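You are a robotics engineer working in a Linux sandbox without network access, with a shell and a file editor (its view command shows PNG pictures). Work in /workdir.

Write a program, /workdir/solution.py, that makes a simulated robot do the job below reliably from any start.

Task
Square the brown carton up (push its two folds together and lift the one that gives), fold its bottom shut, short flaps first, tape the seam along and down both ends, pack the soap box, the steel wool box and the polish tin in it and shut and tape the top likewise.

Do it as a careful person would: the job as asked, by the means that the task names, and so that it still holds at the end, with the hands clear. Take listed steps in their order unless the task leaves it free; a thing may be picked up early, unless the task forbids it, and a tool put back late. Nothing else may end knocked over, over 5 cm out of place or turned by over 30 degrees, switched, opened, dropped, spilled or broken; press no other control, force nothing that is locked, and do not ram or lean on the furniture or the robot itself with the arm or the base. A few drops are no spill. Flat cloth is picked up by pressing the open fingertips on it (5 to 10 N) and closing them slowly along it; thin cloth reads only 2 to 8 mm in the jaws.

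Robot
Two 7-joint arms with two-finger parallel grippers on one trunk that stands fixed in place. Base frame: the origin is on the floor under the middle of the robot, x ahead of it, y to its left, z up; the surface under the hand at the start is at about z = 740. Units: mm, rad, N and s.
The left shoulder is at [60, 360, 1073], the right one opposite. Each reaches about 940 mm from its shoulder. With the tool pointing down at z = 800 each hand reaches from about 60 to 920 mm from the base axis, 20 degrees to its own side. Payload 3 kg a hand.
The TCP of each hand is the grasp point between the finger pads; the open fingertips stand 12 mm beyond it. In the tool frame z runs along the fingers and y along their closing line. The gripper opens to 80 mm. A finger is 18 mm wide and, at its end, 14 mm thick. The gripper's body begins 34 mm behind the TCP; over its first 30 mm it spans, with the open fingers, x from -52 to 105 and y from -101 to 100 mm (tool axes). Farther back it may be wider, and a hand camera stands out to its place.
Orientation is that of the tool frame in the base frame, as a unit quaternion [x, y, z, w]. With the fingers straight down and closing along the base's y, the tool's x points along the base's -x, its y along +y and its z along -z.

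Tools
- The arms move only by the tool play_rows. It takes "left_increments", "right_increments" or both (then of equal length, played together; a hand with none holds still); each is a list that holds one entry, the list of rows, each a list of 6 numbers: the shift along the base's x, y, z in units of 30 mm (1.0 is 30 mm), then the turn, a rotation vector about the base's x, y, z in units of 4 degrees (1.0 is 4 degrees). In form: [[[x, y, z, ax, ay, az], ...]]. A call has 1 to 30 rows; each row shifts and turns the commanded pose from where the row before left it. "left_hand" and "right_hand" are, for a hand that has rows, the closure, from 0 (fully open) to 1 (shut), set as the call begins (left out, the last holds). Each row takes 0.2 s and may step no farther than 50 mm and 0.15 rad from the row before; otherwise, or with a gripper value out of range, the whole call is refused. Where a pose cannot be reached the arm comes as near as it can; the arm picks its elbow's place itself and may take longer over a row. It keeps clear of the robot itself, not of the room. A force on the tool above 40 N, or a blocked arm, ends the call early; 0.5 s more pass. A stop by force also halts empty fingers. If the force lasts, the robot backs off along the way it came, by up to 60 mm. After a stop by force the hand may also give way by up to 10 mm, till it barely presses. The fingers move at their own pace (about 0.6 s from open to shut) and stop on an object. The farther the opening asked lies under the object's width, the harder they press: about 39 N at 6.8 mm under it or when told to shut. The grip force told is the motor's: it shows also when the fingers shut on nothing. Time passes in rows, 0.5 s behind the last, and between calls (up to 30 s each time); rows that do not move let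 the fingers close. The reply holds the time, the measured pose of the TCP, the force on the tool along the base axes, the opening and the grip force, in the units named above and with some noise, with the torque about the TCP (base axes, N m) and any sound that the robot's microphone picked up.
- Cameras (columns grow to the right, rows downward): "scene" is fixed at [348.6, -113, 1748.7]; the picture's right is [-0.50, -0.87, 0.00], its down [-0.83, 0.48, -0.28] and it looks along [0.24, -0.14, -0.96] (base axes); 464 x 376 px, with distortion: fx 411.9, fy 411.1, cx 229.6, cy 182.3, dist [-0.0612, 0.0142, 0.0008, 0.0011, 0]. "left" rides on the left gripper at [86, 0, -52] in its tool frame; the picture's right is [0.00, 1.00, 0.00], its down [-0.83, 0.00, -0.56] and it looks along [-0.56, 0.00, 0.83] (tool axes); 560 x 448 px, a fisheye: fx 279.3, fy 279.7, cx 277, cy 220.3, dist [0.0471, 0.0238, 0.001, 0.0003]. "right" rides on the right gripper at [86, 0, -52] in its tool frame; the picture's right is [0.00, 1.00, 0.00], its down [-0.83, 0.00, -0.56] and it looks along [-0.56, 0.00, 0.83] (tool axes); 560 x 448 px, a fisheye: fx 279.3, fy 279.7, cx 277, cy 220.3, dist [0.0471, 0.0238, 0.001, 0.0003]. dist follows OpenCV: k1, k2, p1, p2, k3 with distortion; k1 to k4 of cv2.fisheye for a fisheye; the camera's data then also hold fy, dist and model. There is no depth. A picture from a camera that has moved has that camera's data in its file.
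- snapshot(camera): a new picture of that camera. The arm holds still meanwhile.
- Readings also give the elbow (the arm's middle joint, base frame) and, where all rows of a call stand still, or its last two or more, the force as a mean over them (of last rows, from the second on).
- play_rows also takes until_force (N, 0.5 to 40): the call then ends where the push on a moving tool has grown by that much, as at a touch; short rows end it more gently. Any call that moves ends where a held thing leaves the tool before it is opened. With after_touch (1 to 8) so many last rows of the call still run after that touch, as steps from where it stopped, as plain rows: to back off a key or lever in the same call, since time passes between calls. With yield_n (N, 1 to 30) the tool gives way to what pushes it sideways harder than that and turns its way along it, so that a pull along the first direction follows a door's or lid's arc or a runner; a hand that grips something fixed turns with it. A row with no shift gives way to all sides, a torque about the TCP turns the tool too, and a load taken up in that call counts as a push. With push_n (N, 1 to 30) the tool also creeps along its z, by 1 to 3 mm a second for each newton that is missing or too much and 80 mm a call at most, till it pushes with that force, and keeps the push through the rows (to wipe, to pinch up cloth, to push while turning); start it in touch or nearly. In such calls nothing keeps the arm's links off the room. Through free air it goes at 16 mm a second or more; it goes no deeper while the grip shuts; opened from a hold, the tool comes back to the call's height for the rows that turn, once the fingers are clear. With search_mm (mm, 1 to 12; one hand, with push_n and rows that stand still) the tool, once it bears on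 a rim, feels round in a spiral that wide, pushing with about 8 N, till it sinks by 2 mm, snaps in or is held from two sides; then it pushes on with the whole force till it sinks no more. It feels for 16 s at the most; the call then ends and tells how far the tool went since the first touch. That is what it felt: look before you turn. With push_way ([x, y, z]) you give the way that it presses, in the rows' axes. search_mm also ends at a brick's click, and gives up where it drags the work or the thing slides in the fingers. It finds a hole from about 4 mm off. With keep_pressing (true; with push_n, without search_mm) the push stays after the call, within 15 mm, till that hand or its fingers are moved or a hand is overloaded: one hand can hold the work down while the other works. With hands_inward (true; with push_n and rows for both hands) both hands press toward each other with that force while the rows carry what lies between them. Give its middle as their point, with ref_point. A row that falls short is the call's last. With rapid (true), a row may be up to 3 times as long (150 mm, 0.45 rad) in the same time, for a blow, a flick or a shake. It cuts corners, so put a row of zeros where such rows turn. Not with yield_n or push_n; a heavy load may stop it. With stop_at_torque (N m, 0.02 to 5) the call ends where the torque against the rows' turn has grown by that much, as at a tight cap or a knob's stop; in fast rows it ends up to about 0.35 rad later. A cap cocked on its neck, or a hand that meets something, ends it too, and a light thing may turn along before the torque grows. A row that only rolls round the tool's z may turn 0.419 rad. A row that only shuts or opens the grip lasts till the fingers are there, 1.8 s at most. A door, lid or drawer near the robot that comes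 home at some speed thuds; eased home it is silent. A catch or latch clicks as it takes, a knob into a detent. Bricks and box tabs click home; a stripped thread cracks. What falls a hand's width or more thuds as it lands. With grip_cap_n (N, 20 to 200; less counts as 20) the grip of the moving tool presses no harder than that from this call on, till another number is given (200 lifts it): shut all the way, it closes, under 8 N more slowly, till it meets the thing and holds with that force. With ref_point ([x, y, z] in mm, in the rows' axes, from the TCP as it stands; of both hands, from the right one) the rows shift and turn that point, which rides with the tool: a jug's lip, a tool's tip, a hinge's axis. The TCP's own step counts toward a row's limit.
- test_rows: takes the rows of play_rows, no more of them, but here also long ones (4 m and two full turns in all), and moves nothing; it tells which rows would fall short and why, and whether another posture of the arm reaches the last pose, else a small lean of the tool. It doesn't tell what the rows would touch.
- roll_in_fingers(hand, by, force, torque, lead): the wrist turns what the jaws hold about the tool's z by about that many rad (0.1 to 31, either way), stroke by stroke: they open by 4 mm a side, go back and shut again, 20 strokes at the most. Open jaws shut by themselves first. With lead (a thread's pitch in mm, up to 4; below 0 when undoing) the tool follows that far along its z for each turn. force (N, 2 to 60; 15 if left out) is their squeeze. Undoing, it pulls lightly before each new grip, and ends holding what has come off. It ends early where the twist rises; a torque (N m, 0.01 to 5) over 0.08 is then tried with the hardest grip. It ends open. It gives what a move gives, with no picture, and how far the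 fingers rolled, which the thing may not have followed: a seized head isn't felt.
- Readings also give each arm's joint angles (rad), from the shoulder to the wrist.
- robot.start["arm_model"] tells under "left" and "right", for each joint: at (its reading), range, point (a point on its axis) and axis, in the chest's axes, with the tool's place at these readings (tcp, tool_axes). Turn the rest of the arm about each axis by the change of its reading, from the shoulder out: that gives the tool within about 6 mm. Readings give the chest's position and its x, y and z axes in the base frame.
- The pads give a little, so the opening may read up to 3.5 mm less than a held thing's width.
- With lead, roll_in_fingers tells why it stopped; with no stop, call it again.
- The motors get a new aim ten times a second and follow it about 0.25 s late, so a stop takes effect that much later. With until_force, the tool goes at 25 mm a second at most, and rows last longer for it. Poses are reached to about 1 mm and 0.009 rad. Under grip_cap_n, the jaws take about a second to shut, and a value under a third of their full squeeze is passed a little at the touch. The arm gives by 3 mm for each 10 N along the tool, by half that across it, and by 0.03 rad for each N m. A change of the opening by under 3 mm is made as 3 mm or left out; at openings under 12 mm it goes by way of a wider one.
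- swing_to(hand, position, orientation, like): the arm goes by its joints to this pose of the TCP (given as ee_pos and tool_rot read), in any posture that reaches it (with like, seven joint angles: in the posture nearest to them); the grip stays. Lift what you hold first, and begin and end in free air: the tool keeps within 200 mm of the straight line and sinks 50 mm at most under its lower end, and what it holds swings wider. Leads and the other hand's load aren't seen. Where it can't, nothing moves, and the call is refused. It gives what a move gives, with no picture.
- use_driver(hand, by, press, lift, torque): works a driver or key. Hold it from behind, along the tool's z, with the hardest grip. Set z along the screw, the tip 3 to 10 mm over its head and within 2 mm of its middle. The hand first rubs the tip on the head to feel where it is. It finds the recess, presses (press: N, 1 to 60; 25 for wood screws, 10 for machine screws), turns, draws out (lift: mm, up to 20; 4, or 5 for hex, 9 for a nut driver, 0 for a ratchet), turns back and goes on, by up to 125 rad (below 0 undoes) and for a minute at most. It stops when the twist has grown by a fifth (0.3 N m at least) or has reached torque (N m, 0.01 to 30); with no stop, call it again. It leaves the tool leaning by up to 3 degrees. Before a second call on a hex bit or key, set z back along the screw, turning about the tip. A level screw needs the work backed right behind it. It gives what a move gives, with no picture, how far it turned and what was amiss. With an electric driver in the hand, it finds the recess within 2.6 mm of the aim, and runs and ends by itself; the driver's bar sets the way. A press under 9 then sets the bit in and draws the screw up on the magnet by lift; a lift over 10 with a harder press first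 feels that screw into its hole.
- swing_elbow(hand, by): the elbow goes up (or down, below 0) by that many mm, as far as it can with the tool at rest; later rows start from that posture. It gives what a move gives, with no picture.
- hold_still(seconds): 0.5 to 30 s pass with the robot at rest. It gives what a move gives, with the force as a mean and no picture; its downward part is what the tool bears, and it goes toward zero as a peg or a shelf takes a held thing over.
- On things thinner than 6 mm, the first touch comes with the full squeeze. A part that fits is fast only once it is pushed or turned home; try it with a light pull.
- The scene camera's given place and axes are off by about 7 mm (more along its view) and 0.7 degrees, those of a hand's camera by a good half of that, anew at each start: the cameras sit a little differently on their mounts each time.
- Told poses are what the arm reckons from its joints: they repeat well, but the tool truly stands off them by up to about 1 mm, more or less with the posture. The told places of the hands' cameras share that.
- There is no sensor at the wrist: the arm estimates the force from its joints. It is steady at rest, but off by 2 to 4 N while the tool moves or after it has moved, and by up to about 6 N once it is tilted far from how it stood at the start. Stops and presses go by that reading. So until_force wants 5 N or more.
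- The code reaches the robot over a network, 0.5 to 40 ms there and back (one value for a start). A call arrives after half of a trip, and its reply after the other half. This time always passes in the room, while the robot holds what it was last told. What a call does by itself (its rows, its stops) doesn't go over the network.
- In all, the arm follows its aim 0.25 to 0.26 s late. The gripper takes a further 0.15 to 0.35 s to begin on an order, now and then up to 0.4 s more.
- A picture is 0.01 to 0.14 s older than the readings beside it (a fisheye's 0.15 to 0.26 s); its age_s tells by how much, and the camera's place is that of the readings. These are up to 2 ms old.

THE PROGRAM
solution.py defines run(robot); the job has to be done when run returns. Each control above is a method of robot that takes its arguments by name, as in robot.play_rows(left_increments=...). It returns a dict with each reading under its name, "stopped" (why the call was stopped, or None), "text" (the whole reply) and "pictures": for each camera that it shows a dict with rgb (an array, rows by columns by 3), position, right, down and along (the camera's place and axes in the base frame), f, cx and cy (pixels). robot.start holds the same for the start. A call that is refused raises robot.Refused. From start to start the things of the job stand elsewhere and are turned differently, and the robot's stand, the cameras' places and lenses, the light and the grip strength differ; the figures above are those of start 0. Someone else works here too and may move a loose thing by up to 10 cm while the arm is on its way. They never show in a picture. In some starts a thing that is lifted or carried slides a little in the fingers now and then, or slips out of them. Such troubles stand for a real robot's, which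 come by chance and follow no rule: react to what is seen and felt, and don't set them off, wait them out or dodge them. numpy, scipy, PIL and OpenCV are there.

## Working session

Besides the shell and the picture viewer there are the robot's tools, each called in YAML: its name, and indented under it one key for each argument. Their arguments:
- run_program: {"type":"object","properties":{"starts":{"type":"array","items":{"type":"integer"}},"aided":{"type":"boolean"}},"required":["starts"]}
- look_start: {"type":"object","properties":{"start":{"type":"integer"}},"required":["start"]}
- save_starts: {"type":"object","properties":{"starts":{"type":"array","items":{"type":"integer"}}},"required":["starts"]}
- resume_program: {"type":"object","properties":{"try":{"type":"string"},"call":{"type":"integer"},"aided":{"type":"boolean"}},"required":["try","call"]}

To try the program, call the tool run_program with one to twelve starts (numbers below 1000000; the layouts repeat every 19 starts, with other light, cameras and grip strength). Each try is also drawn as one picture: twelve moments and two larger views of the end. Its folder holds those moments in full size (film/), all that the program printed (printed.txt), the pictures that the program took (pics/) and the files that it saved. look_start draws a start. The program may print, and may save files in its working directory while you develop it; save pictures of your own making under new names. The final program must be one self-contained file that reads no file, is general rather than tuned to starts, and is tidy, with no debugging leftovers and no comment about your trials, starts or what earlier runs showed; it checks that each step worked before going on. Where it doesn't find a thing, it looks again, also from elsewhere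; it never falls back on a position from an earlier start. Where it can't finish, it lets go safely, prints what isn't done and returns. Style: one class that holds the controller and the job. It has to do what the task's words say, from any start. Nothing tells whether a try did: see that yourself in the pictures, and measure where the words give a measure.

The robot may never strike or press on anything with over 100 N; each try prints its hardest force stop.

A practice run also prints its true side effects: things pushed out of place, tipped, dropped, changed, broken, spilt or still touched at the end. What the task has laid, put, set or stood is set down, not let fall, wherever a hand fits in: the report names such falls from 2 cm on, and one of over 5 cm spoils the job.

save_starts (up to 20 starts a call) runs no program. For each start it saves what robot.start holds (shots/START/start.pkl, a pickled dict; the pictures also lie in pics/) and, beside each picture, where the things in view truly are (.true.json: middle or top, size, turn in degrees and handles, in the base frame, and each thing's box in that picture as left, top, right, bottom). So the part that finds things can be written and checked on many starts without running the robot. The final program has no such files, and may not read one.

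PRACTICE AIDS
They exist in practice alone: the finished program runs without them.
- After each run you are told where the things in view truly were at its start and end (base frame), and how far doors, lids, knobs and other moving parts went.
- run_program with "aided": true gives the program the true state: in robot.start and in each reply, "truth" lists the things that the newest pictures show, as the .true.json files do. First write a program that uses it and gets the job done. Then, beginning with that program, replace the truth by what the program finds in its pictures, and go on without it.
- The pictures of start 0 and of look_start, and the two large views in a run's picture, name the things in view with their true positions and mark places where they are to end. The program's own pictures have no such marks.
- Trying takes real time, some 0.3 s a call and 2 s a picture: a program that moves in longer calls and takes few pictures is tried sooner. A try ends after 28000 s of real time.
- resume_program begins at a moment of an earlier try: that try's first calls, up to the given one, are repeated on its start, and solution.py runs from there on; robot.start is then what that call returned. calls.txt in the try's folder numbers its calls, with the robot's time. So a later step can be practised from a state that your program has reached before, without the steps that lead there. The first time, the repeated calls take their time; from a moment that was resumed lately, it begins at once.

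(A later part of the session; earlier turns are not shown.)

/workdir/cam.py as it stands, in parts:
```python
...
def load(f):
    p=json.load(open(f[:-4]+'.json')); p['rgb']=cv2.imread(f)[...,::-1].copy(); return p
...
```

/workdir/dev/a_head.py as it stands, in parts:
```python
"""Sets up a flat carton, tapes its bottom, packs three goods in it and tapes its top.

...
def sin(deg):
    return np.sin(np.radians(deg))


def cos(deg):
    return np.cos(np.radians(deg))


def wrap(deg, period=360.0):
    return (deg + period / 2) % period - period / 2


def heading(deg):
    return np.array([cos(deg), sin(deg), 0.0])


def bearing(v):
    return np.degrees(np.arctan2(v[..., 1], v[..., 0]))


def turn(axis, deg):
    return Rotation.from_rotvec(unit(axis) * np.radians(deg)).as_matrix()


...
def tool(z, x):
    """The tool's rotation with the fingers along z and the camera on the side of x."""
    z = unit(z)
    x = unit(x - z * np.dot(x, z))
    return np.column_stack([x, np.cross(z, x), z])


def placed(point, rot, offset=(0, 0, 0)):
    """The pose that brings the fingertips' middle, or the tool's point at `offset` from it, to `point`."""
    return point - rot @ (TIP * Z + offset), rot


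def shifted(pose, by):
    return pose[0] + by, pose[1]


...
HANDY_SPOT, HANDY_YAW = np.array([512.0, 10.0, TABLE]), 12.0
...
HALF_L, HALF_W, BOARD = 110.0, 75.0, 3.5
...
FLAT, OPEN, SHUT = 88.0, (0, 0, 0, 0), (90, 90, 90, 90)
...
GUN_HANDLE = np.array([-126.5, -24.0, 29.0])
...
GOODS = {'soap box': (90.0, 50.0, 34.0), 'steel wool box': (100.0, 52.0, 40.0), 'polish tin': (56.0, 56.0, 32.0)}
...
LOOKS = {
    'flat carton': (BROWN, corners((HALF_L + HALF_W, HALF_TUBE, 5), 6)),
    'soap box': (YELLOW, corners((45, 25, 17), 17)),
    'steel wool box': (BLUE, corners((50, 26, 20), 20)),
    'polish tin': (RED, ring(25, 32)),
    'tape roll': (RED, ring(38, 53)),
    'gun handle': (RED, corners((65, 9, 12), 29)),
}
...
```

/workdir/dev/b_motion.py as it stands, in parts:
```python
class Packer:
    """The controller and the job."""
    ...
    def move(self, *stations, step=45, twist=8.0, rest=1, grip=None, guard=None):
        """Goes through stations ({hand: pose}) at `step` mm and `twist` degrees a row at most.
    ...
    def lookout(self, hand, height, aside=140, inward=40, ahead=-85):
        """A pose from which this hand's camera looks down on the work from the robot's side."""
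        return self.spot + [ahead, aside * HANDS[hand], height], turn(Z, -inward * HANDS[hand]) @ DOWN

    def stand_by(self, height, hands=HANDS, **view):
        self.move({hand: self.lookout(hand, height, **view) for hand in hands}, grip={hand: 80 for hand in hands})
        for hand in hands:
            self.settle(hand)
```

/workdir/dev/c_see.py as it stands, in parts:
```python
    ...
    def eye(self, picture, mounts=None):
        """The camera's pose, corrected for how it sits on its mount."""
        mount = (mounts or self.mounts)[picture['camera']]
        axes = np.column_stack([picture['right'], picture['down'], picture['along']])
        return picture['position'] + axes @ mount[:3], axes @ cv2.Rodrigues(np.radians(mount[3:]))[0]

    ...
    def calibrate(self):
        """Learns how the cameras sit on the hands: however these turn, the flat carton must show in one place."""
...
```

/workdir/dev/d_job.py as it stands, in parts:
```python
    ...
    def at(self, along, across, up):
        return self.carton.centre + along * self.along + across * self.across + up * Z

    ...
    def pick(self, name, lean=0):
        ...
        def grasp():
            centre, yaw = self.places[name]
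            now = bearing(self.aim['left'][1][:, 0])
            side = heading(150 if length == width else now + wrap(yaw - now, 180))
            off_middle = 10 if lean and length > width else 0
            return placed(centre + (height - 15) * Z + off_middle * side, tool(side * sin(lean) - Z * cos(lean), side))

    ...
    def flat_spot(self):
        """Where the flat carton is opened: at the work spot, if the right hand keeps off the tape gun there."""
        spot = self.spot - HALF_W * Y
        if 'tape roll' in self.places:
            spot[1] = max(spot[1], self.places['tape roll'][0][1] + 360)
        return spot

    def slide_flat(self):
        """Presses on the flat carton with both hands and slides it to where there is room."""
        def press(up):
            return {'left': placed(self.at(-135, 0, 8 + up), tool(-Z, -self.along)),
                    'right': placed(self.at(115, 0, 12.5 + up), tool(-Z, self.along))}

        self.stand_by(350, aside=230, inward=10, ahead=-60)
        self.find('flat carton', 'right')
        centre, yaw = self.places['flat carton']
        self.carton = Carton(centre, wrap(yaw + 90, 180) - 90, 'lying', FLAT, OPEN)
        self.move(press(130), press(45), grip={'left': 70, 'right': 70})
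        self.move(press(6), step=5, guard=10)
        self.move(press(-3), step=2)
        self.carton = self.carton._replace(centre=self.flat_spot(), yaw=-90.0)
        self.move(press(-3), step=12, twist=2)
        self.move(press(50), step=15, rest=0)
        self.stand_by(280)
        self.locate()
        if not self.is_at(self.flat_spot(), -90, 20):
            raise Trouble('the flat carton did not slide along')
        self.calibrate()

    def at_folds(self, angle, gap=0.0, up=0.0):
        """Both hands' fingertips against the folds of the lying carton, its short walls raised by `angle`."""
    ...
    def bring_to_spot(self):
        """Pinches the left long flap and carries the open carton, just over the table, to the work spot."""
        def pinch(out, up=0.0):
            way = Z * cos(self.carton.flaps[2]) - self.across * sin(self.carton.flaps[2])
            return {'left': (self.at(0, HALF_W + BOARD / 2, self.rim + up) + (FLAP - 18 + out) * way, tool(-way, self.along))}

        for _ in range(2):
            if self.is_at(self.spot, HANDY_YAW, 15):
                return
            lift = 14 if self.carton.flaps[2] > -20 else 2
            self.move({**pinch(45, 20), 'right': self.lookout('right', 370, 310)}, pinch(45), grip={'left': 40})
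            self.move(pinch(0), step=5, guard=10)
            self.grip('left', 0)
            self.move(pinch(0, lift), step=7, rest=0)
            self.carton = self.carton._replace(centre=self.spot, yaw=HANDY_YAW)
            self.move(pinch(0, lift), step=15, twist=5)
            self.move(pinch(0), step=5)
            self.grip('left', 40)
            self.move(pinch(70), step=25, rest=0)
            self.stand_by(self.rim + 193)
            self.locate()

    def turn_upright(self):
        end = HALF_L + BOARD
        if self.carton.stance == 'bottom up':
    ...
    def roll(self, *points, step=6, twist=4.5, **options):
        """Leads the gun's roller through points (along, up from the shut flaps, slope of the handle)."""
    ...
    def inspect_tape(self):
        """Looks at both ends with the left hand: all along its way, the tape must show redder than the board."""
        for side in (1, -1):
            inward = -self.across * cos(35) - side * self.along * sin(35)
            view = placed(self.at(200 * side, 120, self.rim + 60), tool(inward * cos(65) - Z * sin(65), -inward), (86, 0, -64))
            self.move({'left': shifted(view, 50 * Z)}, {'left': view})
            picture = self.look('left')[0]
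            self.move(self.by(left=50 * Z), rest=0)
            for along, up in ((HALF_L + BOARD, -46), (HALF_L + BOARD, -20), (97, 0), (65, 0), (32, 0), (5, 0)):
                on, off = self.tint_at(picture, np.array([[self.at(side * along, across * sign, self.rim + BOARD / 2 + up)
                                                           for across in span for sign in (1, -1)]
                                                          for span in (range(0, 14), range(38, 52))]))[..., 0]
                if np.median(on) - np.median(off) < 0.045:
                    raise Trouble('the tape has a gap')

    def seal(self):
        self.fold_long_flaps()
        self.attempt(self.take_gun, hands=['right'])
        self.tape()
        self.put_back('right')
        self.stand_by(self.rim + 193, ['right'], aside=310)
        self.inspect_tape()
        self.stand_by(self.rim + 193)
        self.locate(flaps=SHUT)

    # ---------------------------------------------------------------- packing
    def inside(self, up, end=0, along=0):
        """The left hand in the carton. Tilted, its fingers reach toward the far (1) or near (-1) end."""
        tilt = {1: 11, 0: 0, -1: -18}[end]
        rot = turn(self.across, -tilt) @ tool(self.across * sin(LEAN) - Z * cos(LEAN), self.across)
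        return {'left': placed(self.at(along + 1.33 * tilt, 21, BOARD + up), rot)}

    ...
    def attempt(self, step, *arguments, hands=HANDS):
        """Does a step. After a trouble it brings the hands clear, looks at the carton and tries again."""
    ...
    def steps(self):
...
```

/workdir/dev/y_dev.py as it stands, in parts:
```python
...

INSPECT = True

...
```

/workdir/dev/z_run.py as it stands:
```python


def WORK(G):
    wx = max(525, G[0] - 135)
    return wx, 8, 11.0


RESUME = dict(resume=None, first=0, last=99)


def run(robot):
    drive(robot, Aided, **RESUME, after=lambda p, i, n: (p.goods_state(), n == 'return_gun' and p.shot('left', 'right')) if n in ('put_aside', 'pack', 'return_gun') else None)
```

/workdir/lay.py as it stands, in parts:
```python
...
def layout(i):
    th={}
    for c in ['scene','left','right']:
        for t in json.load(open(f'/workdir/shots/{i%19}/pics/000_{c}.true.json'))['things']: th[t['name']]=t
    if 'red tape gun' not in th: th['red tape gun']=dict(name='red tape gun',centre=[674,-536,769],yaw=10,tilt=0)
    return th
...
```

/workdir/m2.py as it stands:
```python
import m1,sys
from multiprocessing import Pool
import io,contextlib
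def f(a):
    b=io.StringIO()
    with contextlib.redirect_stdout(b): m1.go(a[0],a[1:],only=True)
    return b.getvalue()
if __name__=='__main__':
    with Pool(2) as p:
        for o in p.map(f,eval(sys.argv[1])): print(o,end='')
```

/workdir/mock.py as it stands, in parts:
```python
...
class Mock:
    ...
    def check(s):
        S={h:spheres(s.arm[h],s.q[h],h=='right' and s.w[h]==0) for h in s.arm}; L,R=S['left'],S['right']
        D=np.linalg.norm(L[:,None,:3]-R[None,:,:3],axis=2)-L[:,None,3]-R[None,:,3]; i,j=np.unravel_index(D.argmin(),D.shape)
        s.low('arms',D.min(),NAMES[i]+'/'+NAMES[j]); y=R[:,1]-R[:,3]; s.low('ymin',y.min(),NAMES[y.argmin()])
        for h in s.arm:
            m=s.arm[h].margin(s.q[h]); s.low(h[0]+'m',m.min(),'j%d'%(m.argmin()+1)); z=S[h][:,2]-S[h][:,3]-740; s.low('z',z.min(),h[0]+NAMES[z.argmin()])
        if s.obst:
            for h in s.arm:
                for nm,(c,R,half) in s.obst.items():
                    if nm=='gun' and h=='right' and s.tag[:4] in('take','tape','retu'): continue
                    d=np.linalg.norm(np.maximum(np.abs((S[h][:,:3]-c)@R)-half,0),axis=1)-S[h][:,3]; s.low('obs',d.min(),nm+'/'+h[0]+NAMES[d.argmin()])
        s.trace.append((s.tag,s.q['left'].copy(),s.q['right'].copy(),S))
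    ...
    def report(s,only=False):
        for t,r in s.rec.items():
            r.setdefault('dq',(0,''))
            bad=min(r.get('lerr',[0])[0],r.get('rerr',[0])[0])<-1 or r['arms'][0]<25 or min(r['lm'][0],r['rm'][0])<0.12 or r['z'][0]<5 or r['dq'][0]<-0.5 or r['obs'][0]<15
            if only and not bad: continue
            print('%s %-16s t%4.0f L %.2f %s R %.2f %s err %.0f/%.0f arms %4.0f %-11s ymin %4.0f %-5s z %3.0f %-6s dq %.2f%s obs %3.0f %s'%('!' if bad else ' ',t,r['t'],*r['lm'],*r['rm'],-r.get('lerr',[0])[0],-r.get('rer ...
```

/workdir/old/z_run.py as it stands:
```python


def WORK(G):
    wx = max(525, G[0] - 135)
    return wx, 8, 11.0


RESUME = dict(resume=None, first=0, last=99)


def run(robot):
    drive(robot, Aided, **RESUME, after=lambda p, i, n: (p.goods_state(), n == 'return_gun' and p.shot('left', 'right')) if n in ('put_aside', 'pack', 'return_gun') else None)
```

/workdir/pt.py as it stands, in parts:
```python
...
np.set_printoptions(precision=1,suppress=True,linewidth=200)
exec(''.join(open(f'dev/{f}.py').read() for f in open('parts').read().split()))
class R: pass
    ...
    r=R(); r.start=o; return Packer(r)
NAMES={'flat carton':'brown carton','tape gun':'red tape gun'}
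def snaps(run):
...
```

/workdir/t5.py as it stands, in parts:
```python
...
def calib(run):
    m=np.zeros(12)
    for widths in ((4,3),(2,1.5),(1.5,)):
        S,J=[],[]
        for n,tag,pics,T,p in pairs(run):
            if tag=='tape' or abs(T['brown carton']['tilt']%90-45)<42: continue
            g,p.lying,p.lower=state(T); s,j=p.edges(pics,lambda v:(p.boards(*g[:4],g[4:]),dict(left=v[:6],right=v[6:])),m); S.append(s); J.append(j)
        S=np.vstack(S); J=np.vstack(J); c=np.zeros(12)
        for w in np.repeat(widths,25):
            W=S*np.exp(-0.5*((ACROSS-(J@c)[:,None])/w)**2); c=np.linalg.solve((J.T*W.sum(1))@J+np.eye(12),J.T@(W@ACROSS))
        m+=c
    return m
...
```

```bash
cd /workdir && cat > m1.py <<'E'
import sys,numpy as np,mock,lay
src=''.join(open(f'dev/{f}.py').read() for f in open('parts').read().split()); exec(src)
FOOT=dict(enumerate([750,860,880,690,850,695,810,870,870,790,800,895,840,820,800,850,880,825,665]))
class M(Packer):
    def survey(s):
        T=s.T; f=lambda n:(np.array([*T[n]['centre'][:2],740.]),T[n]['yaw'])
        s.stand_by(350, aside=170, inward=0, ahead=-60); s.move({'left': s.lookout('left', 350, 380, 0, -40), 'right': s.lookout('right', 350, 310, 0, -40)})
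        s.places={n:f(n) for n in GOODS}; G,y=f('red tape gun'); roll=G+turn(Z,y)@[38,7.5,0]; c,cy=f('brown carton')
        s.places.update({'tape roll':(roll,0),'gun handle':(roll+turn(Z,y)@(GUN_HANDLE*[1,1,0]),y),'flat carton':(c+75*heading(cy),cy)})
        s.spot=np.maximum(HANDY_SPOT,(G[0]-265+126)*X); y=s.flat_spot()[1]+416
        s.aside={n:np.array([max(G[0]-190,436)+110*(k%2),y+120*(k//2)+60*(k%2),740.]) for k,n in enumerate(GOODS)}
    def width(s,h): return 22 if h=='right' else 52
    def find(s,n,h): pass
    def look(s,*a): return []
    def fit(s,p,m,g,sp): return g
    def locate(s,**k):
        s.carton=s.carton._replace(**k)
        if s.carton.stance!='lying': s.carton=s.carton._replace(centre=s.spot+s.off)
    def handle_in_fingers(s): return np.ones(3,bool)
    def look_inside(s,n):
        s.move({**s.inside(225), 'right': s.lookout('right', 300, 330)}, step=30); s.k=getattr(s,'k',0)+1
        return None if s.k%2 else {'soap':-77,'stee':77,'poli':0}[n[:4]]
    def inspect_tape(s):
        s.look=lambda *a:[0]; s.tint_at=lambda *a:np.array([[[1,0,0]],[[0,0,0]]]); Packer.inspect_tape(s)
    def feel(s,a,u,sl,push): s.roll((a+push[0],u+push[1],sl)); return a,u
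def go(i,off=(0,0),only=False,last=99,quiet=False):
    r=mock.Mock(i); m=M(r); m.T=lay.layout(i); m.off=np.r_[off,0]; G=np.array(m.T['red tape gun']['centre'],float)
    r.obst={'gun':(G,turn(Z,10),np.array([153,63,29])),'leaf':(np.array([FOOT[i]+67,G[1]+370,873]),turn(Y,27),np.array([2,260,149])),'cloth':(np.array([G[0]+189,G[1]+766,775]),np.eye(3),np.array([90,100,36])),'wall':(np.array([500,G[1]-275,1000]),np.eye(3),np.array([1000,100,1000]))}
    for k,(_,f,*a) in enumerate(m.steps()):
        if k>last: break
        r.tag='%d %s'%(k,f.__name__[:12]); f(*a)
    if not quiet: print('==',i,m.spot,off,'t',int(r.t),'calls',r.calls); r.report(only)
    return r
E
sed -i "s/if nm=='gun' and h=='right' and s.tag\[:4\] in('take','tape','retu'): continue/if nm=='gun' and h=='right' and 'seal' in s.tag: continue/; s/r\['arms'\]\[0\]<25/r['arms'][0]<18/; s/r\['z'\]\[0\]<5/r['z'][0]<-4/; s/r\['obs'\]\[0\]<15/r['obs'][0]<8/; s/r\['dq'\]\[0\]<-0.5/r['dq'][0]<-0.7/" mock.py
time python3 m2.py "[(i,0,0) for i in range(19)]+[(18,10,0),(18,-10,-8)]" | cut -c1-150
```

```text
== 0 [512.  10. 740.] (0, 0) t 666 calls 293
! 5 square_up      t  99 L 0.00 j3 R 0.38 j4 err 1/0 arms  116 bar/bar     ymin -503 elbow z  13 lcam   dq 0.31l obs  60 cloth/lbar
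! 8 seal           t 225 L 0.26 j4 R 0.10 j4 err 1/0 arms   29 block/roll  ymin -709 bar   z  -3 rroll  dq 0.53l obs  52 wall/rbar
== 1 [535.  10. 740.] (0, 0) t 661 calls 293
! 5 square_up      t  97 L 0.57 j4 R 0.45 j4 err 0/0 arms   83 fore/wrist  ymin -489 elbow z  13 lcam   dq 0.23r obs  -1 gun/rcam
! 15 seal          t 554 L 0.30 j4 R 0.21 j4 err 0/0 arms   29 block/roll  ymin -559 bar   z  -3 rroll  dq 0.72l obs  52 wall/rbar
== 2 [535.  10. 740.] (0, 0) t 666 calls 293
! 15 seal          t 558 L 0.30 j4 R 0.21 j4 err 0/0 arms   29 block/roll  ymin -659 bar   z  -3 rroll  dq 0.72l obs  52 wall/rbar
== 3 [512.  10. 740.] (0, 0) t 661 calls 293
! 2 put_aside      t  28 L 0.00 j7 R 0.59 j4 err 33/0 arms  262 l7/wrist    ymin -503 elbow z  67 lbar   dq 0.27l obs  43 cloth/lblock
! 3 put_aside      t  48 L 0.28 j4 R 0.59 j4 err 0/0 arms  300 fore/bar    ymin -503 elbow z  59 lbar   dq 0.39l obs   5 cloth/lbar
! 5 square_up      t  97 L 0.00 j3 R 0.38 j4 err 1/0 arms  116 bar/bar     ymin -503 elbow z  13 lcam   dq 0.31l obs  10 cloth/lbar
! 8 seal           t 222 L 0.26 j4 R 0.10 j4 err 1/0 arms   29 block/roll  ymin -609 bar   z  -3 rroll  dq 0.53l obs  52 wall/rbar
== 4 [512.  10. 740.] (0, 0) t 660 calls 293
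! 5 square_up      t  96 L 0.00 j3 R 0.38 j4 err 1/0 arms  116 bar/bar     ymin -503 elbow z  13 lcam   dq 0.28l obs  -6 gun/rcam
! 8 seal           t 221 L 0.26 j4 R 0.10 j4 err 1/0 arms   29 block/roll  ymin -572 elbow z  -3 rroll  dq 0.53l obs  39 wall/relbow
== 5 [512.  10. 740.] (0, 0) t 663 calls 293
! 3 put_aside      t  46 L 0.28 j4 R 0.59 j4 err 0/0 arms  213 wrist/bar   ymin -503 elbow z  59 lbar   dq 0.15l obs  -5 cloth/lbar
! 5 square_up      t  98 L 0.00 j3 R 0.38 j4 err 1/0 arms  116 bar/bar     ymin -503 elbow z  13 lcam   dq 0.31l obs  60 cloth/lbar
! 8 seal           t 223 L 0.26 j4 R 0.10 j4 err 1/0 arms   29 block/roll  ymin -659 bar   z  -3 rroll  dq 0.53l obs  52 wall/rbar
== 6 [512.  10. 740.] (0, 0) t 659 calls 293
! 5 square_up      t  95 L 0.48 j4 R 0.43 j4 err 0/0 arms   92 wrist/wrist ymin -502 elbow z  13 lcam   dq 0.24r obs  -6 gun/rcam
! 8 seal           t 220 L 0.26 j4 R 0.10 j4 err 1/0 arms   29 block/roll  ymin -569 elbow z  -3 rroll  dq 0.53l obs  -8 wall/relbow
! 15 seal          t 552 L 0.26 j4 R 0.15 j4 err 0/0 arms   29 block/roll  ymin -558 elbow z  -3 rroll  dq 0.61l obs   3 wall/relbow
== 7 [535.  10. 740.] (0, 0) t 664 calls 293
! 5 square_up      t  99 L 0.53 j4 R 0.49 j4 err 0/0 arms   93 wrist/wrist ymin -488 elbow z  13 lcam   dq 0.23r obs  -1 gun/rcam
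! 8 seal           t 224 L 0.30 j4 R 0.17 j4 err 1/0 arms   29 block/roll  ymin -557 elbow z  -3 rroll  dq 0.47l obs   4 wall/relbow
! 15 seal          t 556 L 0.30 j4 R 0.21 j4 err 0/0 arms   29 block/roll  ymin -541 elbow z  -3 rroll  dq 0.72l obs  20 wall/relbow
== 8 [535.  10. 740.] (0, 0) t 660 calls 293
! 5 square_up      t  95 L 0.53 j4 R 0.49 j4 err 0/0 arms   93 wrist/wrist ymin -488 elbow z  13 lcam   dq 0.23r obs  -1 gun/rcam
! 8 seal           t 221 L 0.30 j4 R 0.17 j4 err 1/0 arms   29 block/roll  ymin -557 elbow z  -3 rroll  dq 0.47l obs   4 wall/relbow
! 15 seal          t 553 L 0.30 j4 R 0.21 j4 err 0/0 arms   29 block/roll  ymin -541 elbow z  -3 rroll  dq 0.72l obs  20 wall/relbow
== 9 [512.  10. 740.] (0, 0) t 664 calls 293
! 1 put_aside      t   6 L 0.23 j4 R 0.59 j4 err 0/0 arms  215 wrist/bar   ymin -503 elbow z  61 lbar   dq 0.17l obs  -3 cloth/lbar
! 5 square_up      t  98 L 0.00 j3 R 0.38 j4 err 1/0 arms  116 bar/bar     ymin -503 elbow z  13 lcam   dq 0.31l obs  60 cloth/lbar
! 8 seal           t 224 L 0.26 j4 R 0.10 j4 err 1/0 arms   29 block/roll  ymin -659 bar   z  -3 rroll  dq 0.53l obs  52 wall/rbar
== 10 [512.  10. 740.] (0, 0) t 662 calls 293
! 1 put_aside      t   7 L 0.23 j4 R 0.59 j4 err 0/0 arms  205 wrist/bar   ymin -503 elbow z  61 lbar   dq 0.20l obs  -3 cloth/lbar
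! 5 square_up      t  97 L 0.00 j3 R 0.38 j4 err 1/0 arms  116 bar/bar     ymin -503 elbow z  13 lcam   dq 0.31l obs  60 cloth/lbar
! 8 seal           t 222 L 0.26 j4 R 0.10 j4 err 1/0 arms   29 block/roll  ymin -659 bar   z  -3 rroll  dq 0.53l obs  52 wall/rbar
== 11 [585.  10. 740.] (0, 0) t 658 calls 293
! 5 square_up      t  94 L 0.65 j4 R 0.65 j4 err 0/0 arms  105 wrist/wrist ymin -462 elbow z  13 lcam   dq 0.22r obs  -1 gun/rcam
== 12 [535.  10. 740.] (0, 0) t 663 calls 293
! 15 seal          t 554 L 0.30 j4 R 0.21 j4 err 0/0 arms   29 block/roll  ymin -659 bar   z  -3 rroll  dq 0.72l obs  52 wall/rbar
== 13 [512.  10. 740.] (0, 0) t 660 calls 293
! 5 square_up      t  95 L 0.00 j3 R 0.38 j4 err 1/0 arms  116 bar/bar     ymin -503 elbow z  13 lcam   dq 0.28l obs  -6 gun/rcam
! 8 seal           t 221 L 0.26 j4 R 0.10 j4 err 1/0 arms   29 block/roll  ymin -572 elbow z  -3 rroll  dq 0.53l obs  39 wall/relbow
== 14 [512.  10. 740.] (0, 0) t 660 calls 293
! 5 square_up      t  95 L 0.00 j3 R 0.38 j4 err 1/0 arms  116 bar/bar     ymin -503 elbow z  13 lcam   dq 0.28l obs  -6 gun/rcam
! 8 seal           t 221 L 0.26 j4 R 0.10 j4 err 1/0 arms   29 block/roll  ymin -572 elbow z  -3 rroll  dq 0.53l obs  39 wall/relbow
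== 15 [512.  10. 740.] (0, 0) t 663 calls 293
! 2 put_aside      t  27 L 0.00 j7 R 0.59 j4 err 0/0 arms  193 wrist/bar   ymin -503 elbow z  67 lbar   dq 0.20l obs  82 cloth/lbar
! 5 square_up      t  98 L 0.00 j3 R 0.38 j4 err 1/0 arms  116 bar/bar     ymin -503 elbow z  13 lcam   dq 0.31l obs  89 gun/rcam
! 8 seal           t 223 L 0.26 j4 R 0.11 j4 err 1/0 arms   29 block/roll  ymin -659 bar   z  -3 rroll  dq 0.53l obs  52 wall/rbar
== 16 [512.  10. 740.] (0, 0) t 661 calls 293
! 5 square_up      t  96 L 0.00 j3 R 0.38 j4 err 1/0 arms  116 bar/bar     ymin -503 elbow z  13 lcam   dq 0.28l obs  -6 gun/rcam
! 8 seal           t 222 L 0.26 j4 R 0.10 j4 err 1/0 arms   29 block/roll  ymin -572 elbow z  -3 rroll  dq 0.53l obs  39 wall/relbow
== 17 [512.  10. 740.] (0, 0) t 662 calls 293
! 5 square_up      t  97 L 0.00 j3 R 0.38 j4 err 1/0 arms  116 bar/bar     ymin -503 elbow z  13 lcam   dq 0.31l obs  32 gun/rcam
! 8 seal           t 223 L 0.26 j4 R 0.10 j4 err 1/0 arms   29 block/roll  ymin -609 bar   z  -3 rroll  dq 0.53l obs  52 wall/rbar
== 18 [512.  10. 740.] (0, 0) t 665 calls 293
! 1 put_aside      t   6 L 0.06 j7 R 0.59 j4 err 0/0 arms  235 cam/bar     ymin -503 elbow z  61 lbar   dq 0.19l obs  13 cloth/lbar
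! 3 put_aside      t  48 L 0.12 j4 R 0.59 j4 err 0/0 arms  254 l7/wrist    ymin -503 elbow z  59 lbar   dq 0.27l obs 163 cloth/lbar
! 5 square_up      t 100 L 0.00 j3 R 0.38 j4 err 1/0 arms  116 bar/bar     ymin -503 elbow z  13 lcam   dq 0.31l obs  10 cloth/lbar
! 8 seal           t 226 L 0.26 j4 R 0.10 j4 err 1/0 arms   29 block/roll  ymin -659 bar   z  -3 rroll  dq 0.53l obs  46 leaf/rroll
! 14 fold_short_f  t 526 L 0.51 j4 R 0.32 j4 err 0/0 arms   19 bar/bar     ymin -478 upper z  84 rbar   dq 0.15l obs   6 leaf/lbar
== 18 [512.  10. 740.] (10, 0) t 666 calls 293
! 1 put_aside      t   6 L 0.06 j7 R 0.59 j4 err 0/0 arms  235 cam/bar     ymin -503 elbow z  61 lbar   dq 0.19l obs  13 cloth/lbar
! 3 put_aside      t  48 L 0.12 j4 R 0.59 j4 err 0/0 arms  254 l7/wrist    ymin -503 elbow z  59 lbar   dq 0.27l obs 163 cloth/lbar
! 5 square_up      t 100 L 0.00 j3 R 0.38 j4 err 1/0 arms  116 bar/bar     ymin -503 elbow z  13 lcam   dq 0.31l obs  10 cloth/lbar
! 14 fold_short_f  t 527 L 0.51 j4 R 0.34 j4 err 0/0 arms   19 bar/bar     ymin -476 upper z  84 rbar   dq 0.14l obs  -3 leaf/lbar
! 15 seal          t 558 L 0.27 j4 R 0.17 j4 err 0/0 arms   29 block/roll  ymin -659 bar   z  -3 rroll  dq 0.66l obs   4 leaf/rroll
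== 18 [512.  10. 740.] (-10, -8) t 666 calls 293
! 1 put_aside      t   6 L 0.06 j7 R 0.59 j4 err 0/0 arms  235 cam/bar     ymin -503 elbow z  61 lbar   dq 0.19l obs  13 cloth/lbar
! 3 put_aside      t  48 L 0.12 j4 R 0.59 j4 err 0/0 arms  254 l7/wrist    ymin -503 elbow z  59 lbar   dq 0.27l obs 163 cloth/lbar
! 5 square_up      t 100 L 0.00 j3 R 0.38 j4 err 1/0 arms  116 bar/bar     ymin -503 elbow z  13 lcam   dq 0.31l obs  10 cloth/lbar
! 8 seal           t 226 L 0.25 j4 R 0.06 j4 err 0/0 arms   29 block/roll  ymin -659 bar   z  -3 rroll  dq 0.56l obs  52 wall/rbar
! 15 seal          t 558 L 0.26 j4 R 0.11 j4 err 0/0 arms   29 block/roll  ymin -659 bar   z  -3 rroll  dq 0.62l obs  21 leaf/rroll
real	0m50.197s
user	1m26.270s
sys	0m0.205s
```

```bash
cd /workdir && cat > ed.py <<'E'
"""from ed import *; rep('d_job', old, new)"""
def rep(f,a,b,n=1):
    p='/workdir/dev/%s.py'%f; s=open(p).read(); assert s.count(a)==n,(s.count(a),a); open(p,'w').write(s.replace(a,b))
def block(f,a,b,new):
    p='/workdir/dev/%s.py'%f; s=open(p).read(); i=s.index(a); j=s.index(b,i) if b else len(s); open(p,'w').write(s[:i]+new+s[j:])
E
python3 - <<'E'
from ed import *
rep('d_job',"""            now = bearing(self.aim['left'][1][:, 0])
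            side = heading(150 if length == width else now + wrap(yaw - now, 180))""","""            easy = 140 + wrap(bearing(self.aim['left'][1][:, 0]) - 140) / 10
            side = heading(140 if length == width else easy + wrap(yaw - easy, 180))""")
rep('d_job',"[0][1] + 360)","[0][1] + 375)")
rep('d_job',"        self.calibrate()\n","        self.calibrate()\n        self.stand_by(280)\n")
import m1,mock,numpy as np
r=m1.go(6,last=8,quiet=True); A=r.arm['right']
for k,(t,ql,q,S) in enumerate([x for x in r.trace if x[0].startswith('8 ')]):
    y=(S['right'][:,1]-S['right'][:,3]).min()
    if (y<-540 or q[3]>2.915) and k%3==0: print(k,int(y),A.fk(q)[0].astype(int),q)
E
```

```text
231 -527 [ 282  -39 1059] [ 0.76 -0.42 -0.3   2.92  1.73  1.31 -0.17]
234 -517 [ 282  -39 1046] [ 0.76 -0.37 -0.3   2.92  1.74  1.34 -0.27]
315 -568 [ 426 -299 1109] [ 0.61 -0.63 -0.38  2.52 -0.24  1.22 -0.33]
```

```bash
cd /workdir && python3 - <<'E'
from ed import *
rep('d_job',"""        self.stand_by(self.rim + 193, ['right'], aside=310)
        self.inspect_tape()
        self.stand_by(self.rim + 193)
        self.locate(flaps=SHUT)
""","""        self.stand_by(self.rim + 193)
        self.locate(flaps=SHUT)
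        self.inspect_tape()
        self.stand_by(self.rim + 193)
""")
rep('d_job',"self.move({'left': shifted(view, 50 * Z)}, {'left': view})","self.move({'left': shifted(view, 50 * Z), 'right': self.lookout('right', 330, 310)}, {'left': view})")
block('y_dev',"INSPECT = True",None,'''def true_state(T):
    W = {w: np.array(T['brown carton' + (' %s wall' % w if w != 'front' else '')]['centre'], float) for w in ('front', 'back', 'left', 'right')}
    c = np.mean(list(W.values()), 0); d = W['right'] - W['left']
    return c, bearing(d) if abs(d[2]) < 100 else bearing(W['front'] - W['back']) + 90


class Dev(Packer):
    def find(s, name, hand):
        Packer.find(s, name, hand); c, y = s.places[name]; T = s.robot.T; o = ''
        t = T.get({'tape roll': 'red tape gun', 'gun handle': 'red tape gun', 'flat carton': 'brown carton'}.get(name, name))
        if t:
            off = {'tape roll': (38, 7.5, 0), 'gun handle': (-88.5, -16.5, 0), 'flat carton': (75, 0, 0)}.get(name, (0, 0, 0))
            o = 'err %s %.1f' % ((c - t['centre'] - turn(Z, t['yaw']) @ off)[:2], wrap(y - t['yaw'], 180) * ('tin' not in name and 'roll' not in name))
        log('   found', name, c[:2], '%.0f' % y, o)
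    def measure(s, pictures, expected):
        k, m = Packer.measure(s, pictures, expected); o = ''
        if 'brown carton back wall' in s.robot.T:
            c, y = true_state(s.robot.T); o = 'err %s %.1f' % ((k.centre - c)[:2], wrap(k.yaw - y, 180))
        log('   measured', k.stance, k.centre[:2], 'y%.1f s%.1f' % (k.yaw, k.skew), np.round(k.flaps), 'm%.2f' % m, o); return k, m
    def calibrate(s):
        Packer.calibrate(s); log('   mounts', s.mounts['left'], s.mounts['right'], s.carton.skew.round(1), (s.carton.centre - true_state(s.robot.T)[0])[:2] if s.robot.T else '')
    def survey(s):
        Packer.survey(s); log('   spot', s.spot, 'missing', set(LOOKS) - set(s.places), 'aside', *[v[:2] for v in s.aside.values()])
    def look_inside(s, name):
        a = Packer.look_inside(s, name); log('   inside', name, a and round(a)); return a
    def handle_in_fingers(s):
        m = Packer.handle_in_fingers(s); b = getattr(s, 'hm', m); s.hm = m; log('   handle', m.sum(), 'changed %.3f' % ((m ^ b).sum() / m.sum()), 'end row', np.nonzero(m.sum(1) > 20)[0].max()); return m
    def back_off(s, hands):
        import sys; log('TROUBLE', sys.exc_info()[1]); s.robot.snapshot(camera='scene'); Packer.back_off(s, hands)


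def drive(robot, cls, resume=None, first=0, last=99):
    states = {}; tap = Tap(robot); p = cls(tap)
    if resume:
        states = pickle.load(open('/workdir/runs/%s_start%s/states.pkl' % (resume, os.getcwd().split('start')[-1].split('_')[0]), 'rb'))
        tap.n, saved, T = states[first]; p.__dict__.update(saved); tap.T = {**T, **tap.T}
    try:
        for i, (_, f, *a) in enumerate(p.steps()):
            if i < first: continue
            states[i] = pickle.loads(pickle.dumps((tap.n, {k: v for k, v in p.__dict__.items() if k not in ('robot', 'readings')}, tap.T)))
            log('== step %d %s %s after call %d t=%.0f' % (i, f.__name__, a, tap.n, tap.o['t']))
            if i > last: break
            tap.tag = f.__name__
            p.attempt(f, *a)
        else: log('== step 99 DONE t=%.0f' % tap.o['t'])
    except Exception as e:
        log('FAILED', traceback.format_exc()[-900:] if not isinstance(e, Trouble) else e)
    pickle.dump(states, open('states.pkl', 'wb')); pickle.dump(tap.rec, open('rec.pkl', 'wb'))
    return p
''')
open('dev/z_run.py','w').write('''

RESUME = dict(resume=None, first=0, last=99)
TRIES = 2


def run(robot):
    drive(robot, Dev, **RESUME)
''')
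E
python3 m2.py "[(i,0,0) for i in (3,6)]" | cut -c1-150; ./rs - 0 99
```

```text
== 3 [512.  10. 740.] (0, 0) t 673 calls 298
! 3 put_aside      t  49 L 0.29 j4 R 0.59 j4 err 0/0 arms  260 fore/bar    ymin -503 elbow z  59 lbar   dq 0.72l obs  -3 cloth/lbar
! 8 seal           t 228 L 0.25 j4 R 0.10 j4 err 1/0 arms   29 block/roll  ymin -609 bar   z  -3 rroll  dq 0.53l obs  52 wall/rbar
! 15 seal          t 563 L 0.24 j4 R 0.15 j4 err 0/0 arms   29 block/roll  ymin -609 bar   z  -3 rroll  dq 1.06l obs  35 leaf/rroll
== 6 [512.  10. 740.] (0, 0) t 670 calls 298
! 8 seal           t 224 L 0.25 j4 R 0.10 j4 err 1/0 arms   29 block/roll  ymin -539 elbow z  -3 rroll  dq 0.53l obs  22 wall/relbow
! 15 seal          t 560 L 0.24 j4 R 0.15 j4 err 0/0 arms   29 block/roll  ymin -528 elbow z  -3 rroll  dq 1.06l obs  33 wall/relbow
```

```bash
cd /workdir && python3 - <<'E'
import m1,mock,numpy as np
r=m1.go(6,quiet=True); A=r.arm['left']; L=[x for x in r.trace if x[0].startswith('15 ')]
for k,(t,q,qr,S) in enumerate(L):
    if k and np.abs(q-L[k-1][1]).max()>0.4: print(k,A.fk(q)[0].astype(int),L[k-1][1],q)
E
```

```text
348 [395  24 941] [ 0.78 -0.03  0.02  2.63  0.67  0.15 -0.87] [ 0.74 -0.08  0.11  2.73  0.39  0.06 -0.42]
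349 [364  17 941] [ 0.74 -0.08  0.11  2.73  0.39  0.06 -0.42] [ 0.49 -0.13  0.37  2.79 -0.02  0.04  0.13]
351 [364  17 891] [ 0.15 -0.05  0.64  2.78 -0.35 -0.04  0.39] [-0.21  0.13  0.85  2.62 -1.41  0.04  1.26]
352 [364  17 916] [-0.21  0.13  0.85  2.62 -1.41  0.04  1.26] [ 0.18 -0.05  0.59  2.78 -0.4  -0.04  0.43]
```

```bash
cd /workdir && python3 - <<'E'
from ed import *
block('d_job',"            view = placed(self.at(200 * side","            for along, up in ((HALF_L + BOARD, -46)","""            view = placed(self.at(210 * side, 115, self.rim + 115), tool(inward * cos(80) - Z * sin(80), -inward), (86, 0, -64))
            self.move({'left': view, 'right': self.lookout('right', 330, 310)})
            picture = self.look('left')[0]
""")
E
python3 m2.py "[(i,0,0) for i in (18,11)]" | cut -c1-150; ./rs - 0 99
```

```text
== 18 [512.  10. 740.] (0, 0) t 672 calls 294
! 3 put_aside      t  49 L 0.11 j4 R 0.59 j4 err 0/0 arms  254 l7/wrist    ymin -503 elbow z  59 lbar   dq 0.67l obs 164 cloth/lbar
! 8 seal           t 230 L 0.40 j4 R 0.10 j4 err 1/0 arms   29 block/roll  ymin -659 bar   z  -3 rroll  dq 0.53l obs  46 leaf/rroll
! 14 fold_short_f  t 532 L 0.51 j4 R 0.32 j4 err 0/0 arms   19 bar/bar     ymin -478 upper z  84 rbar   dq 0.15l obs   6 leaf/lbar
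== 11 [585.  10. 740.] (0, 0) t 665 calls 294
```

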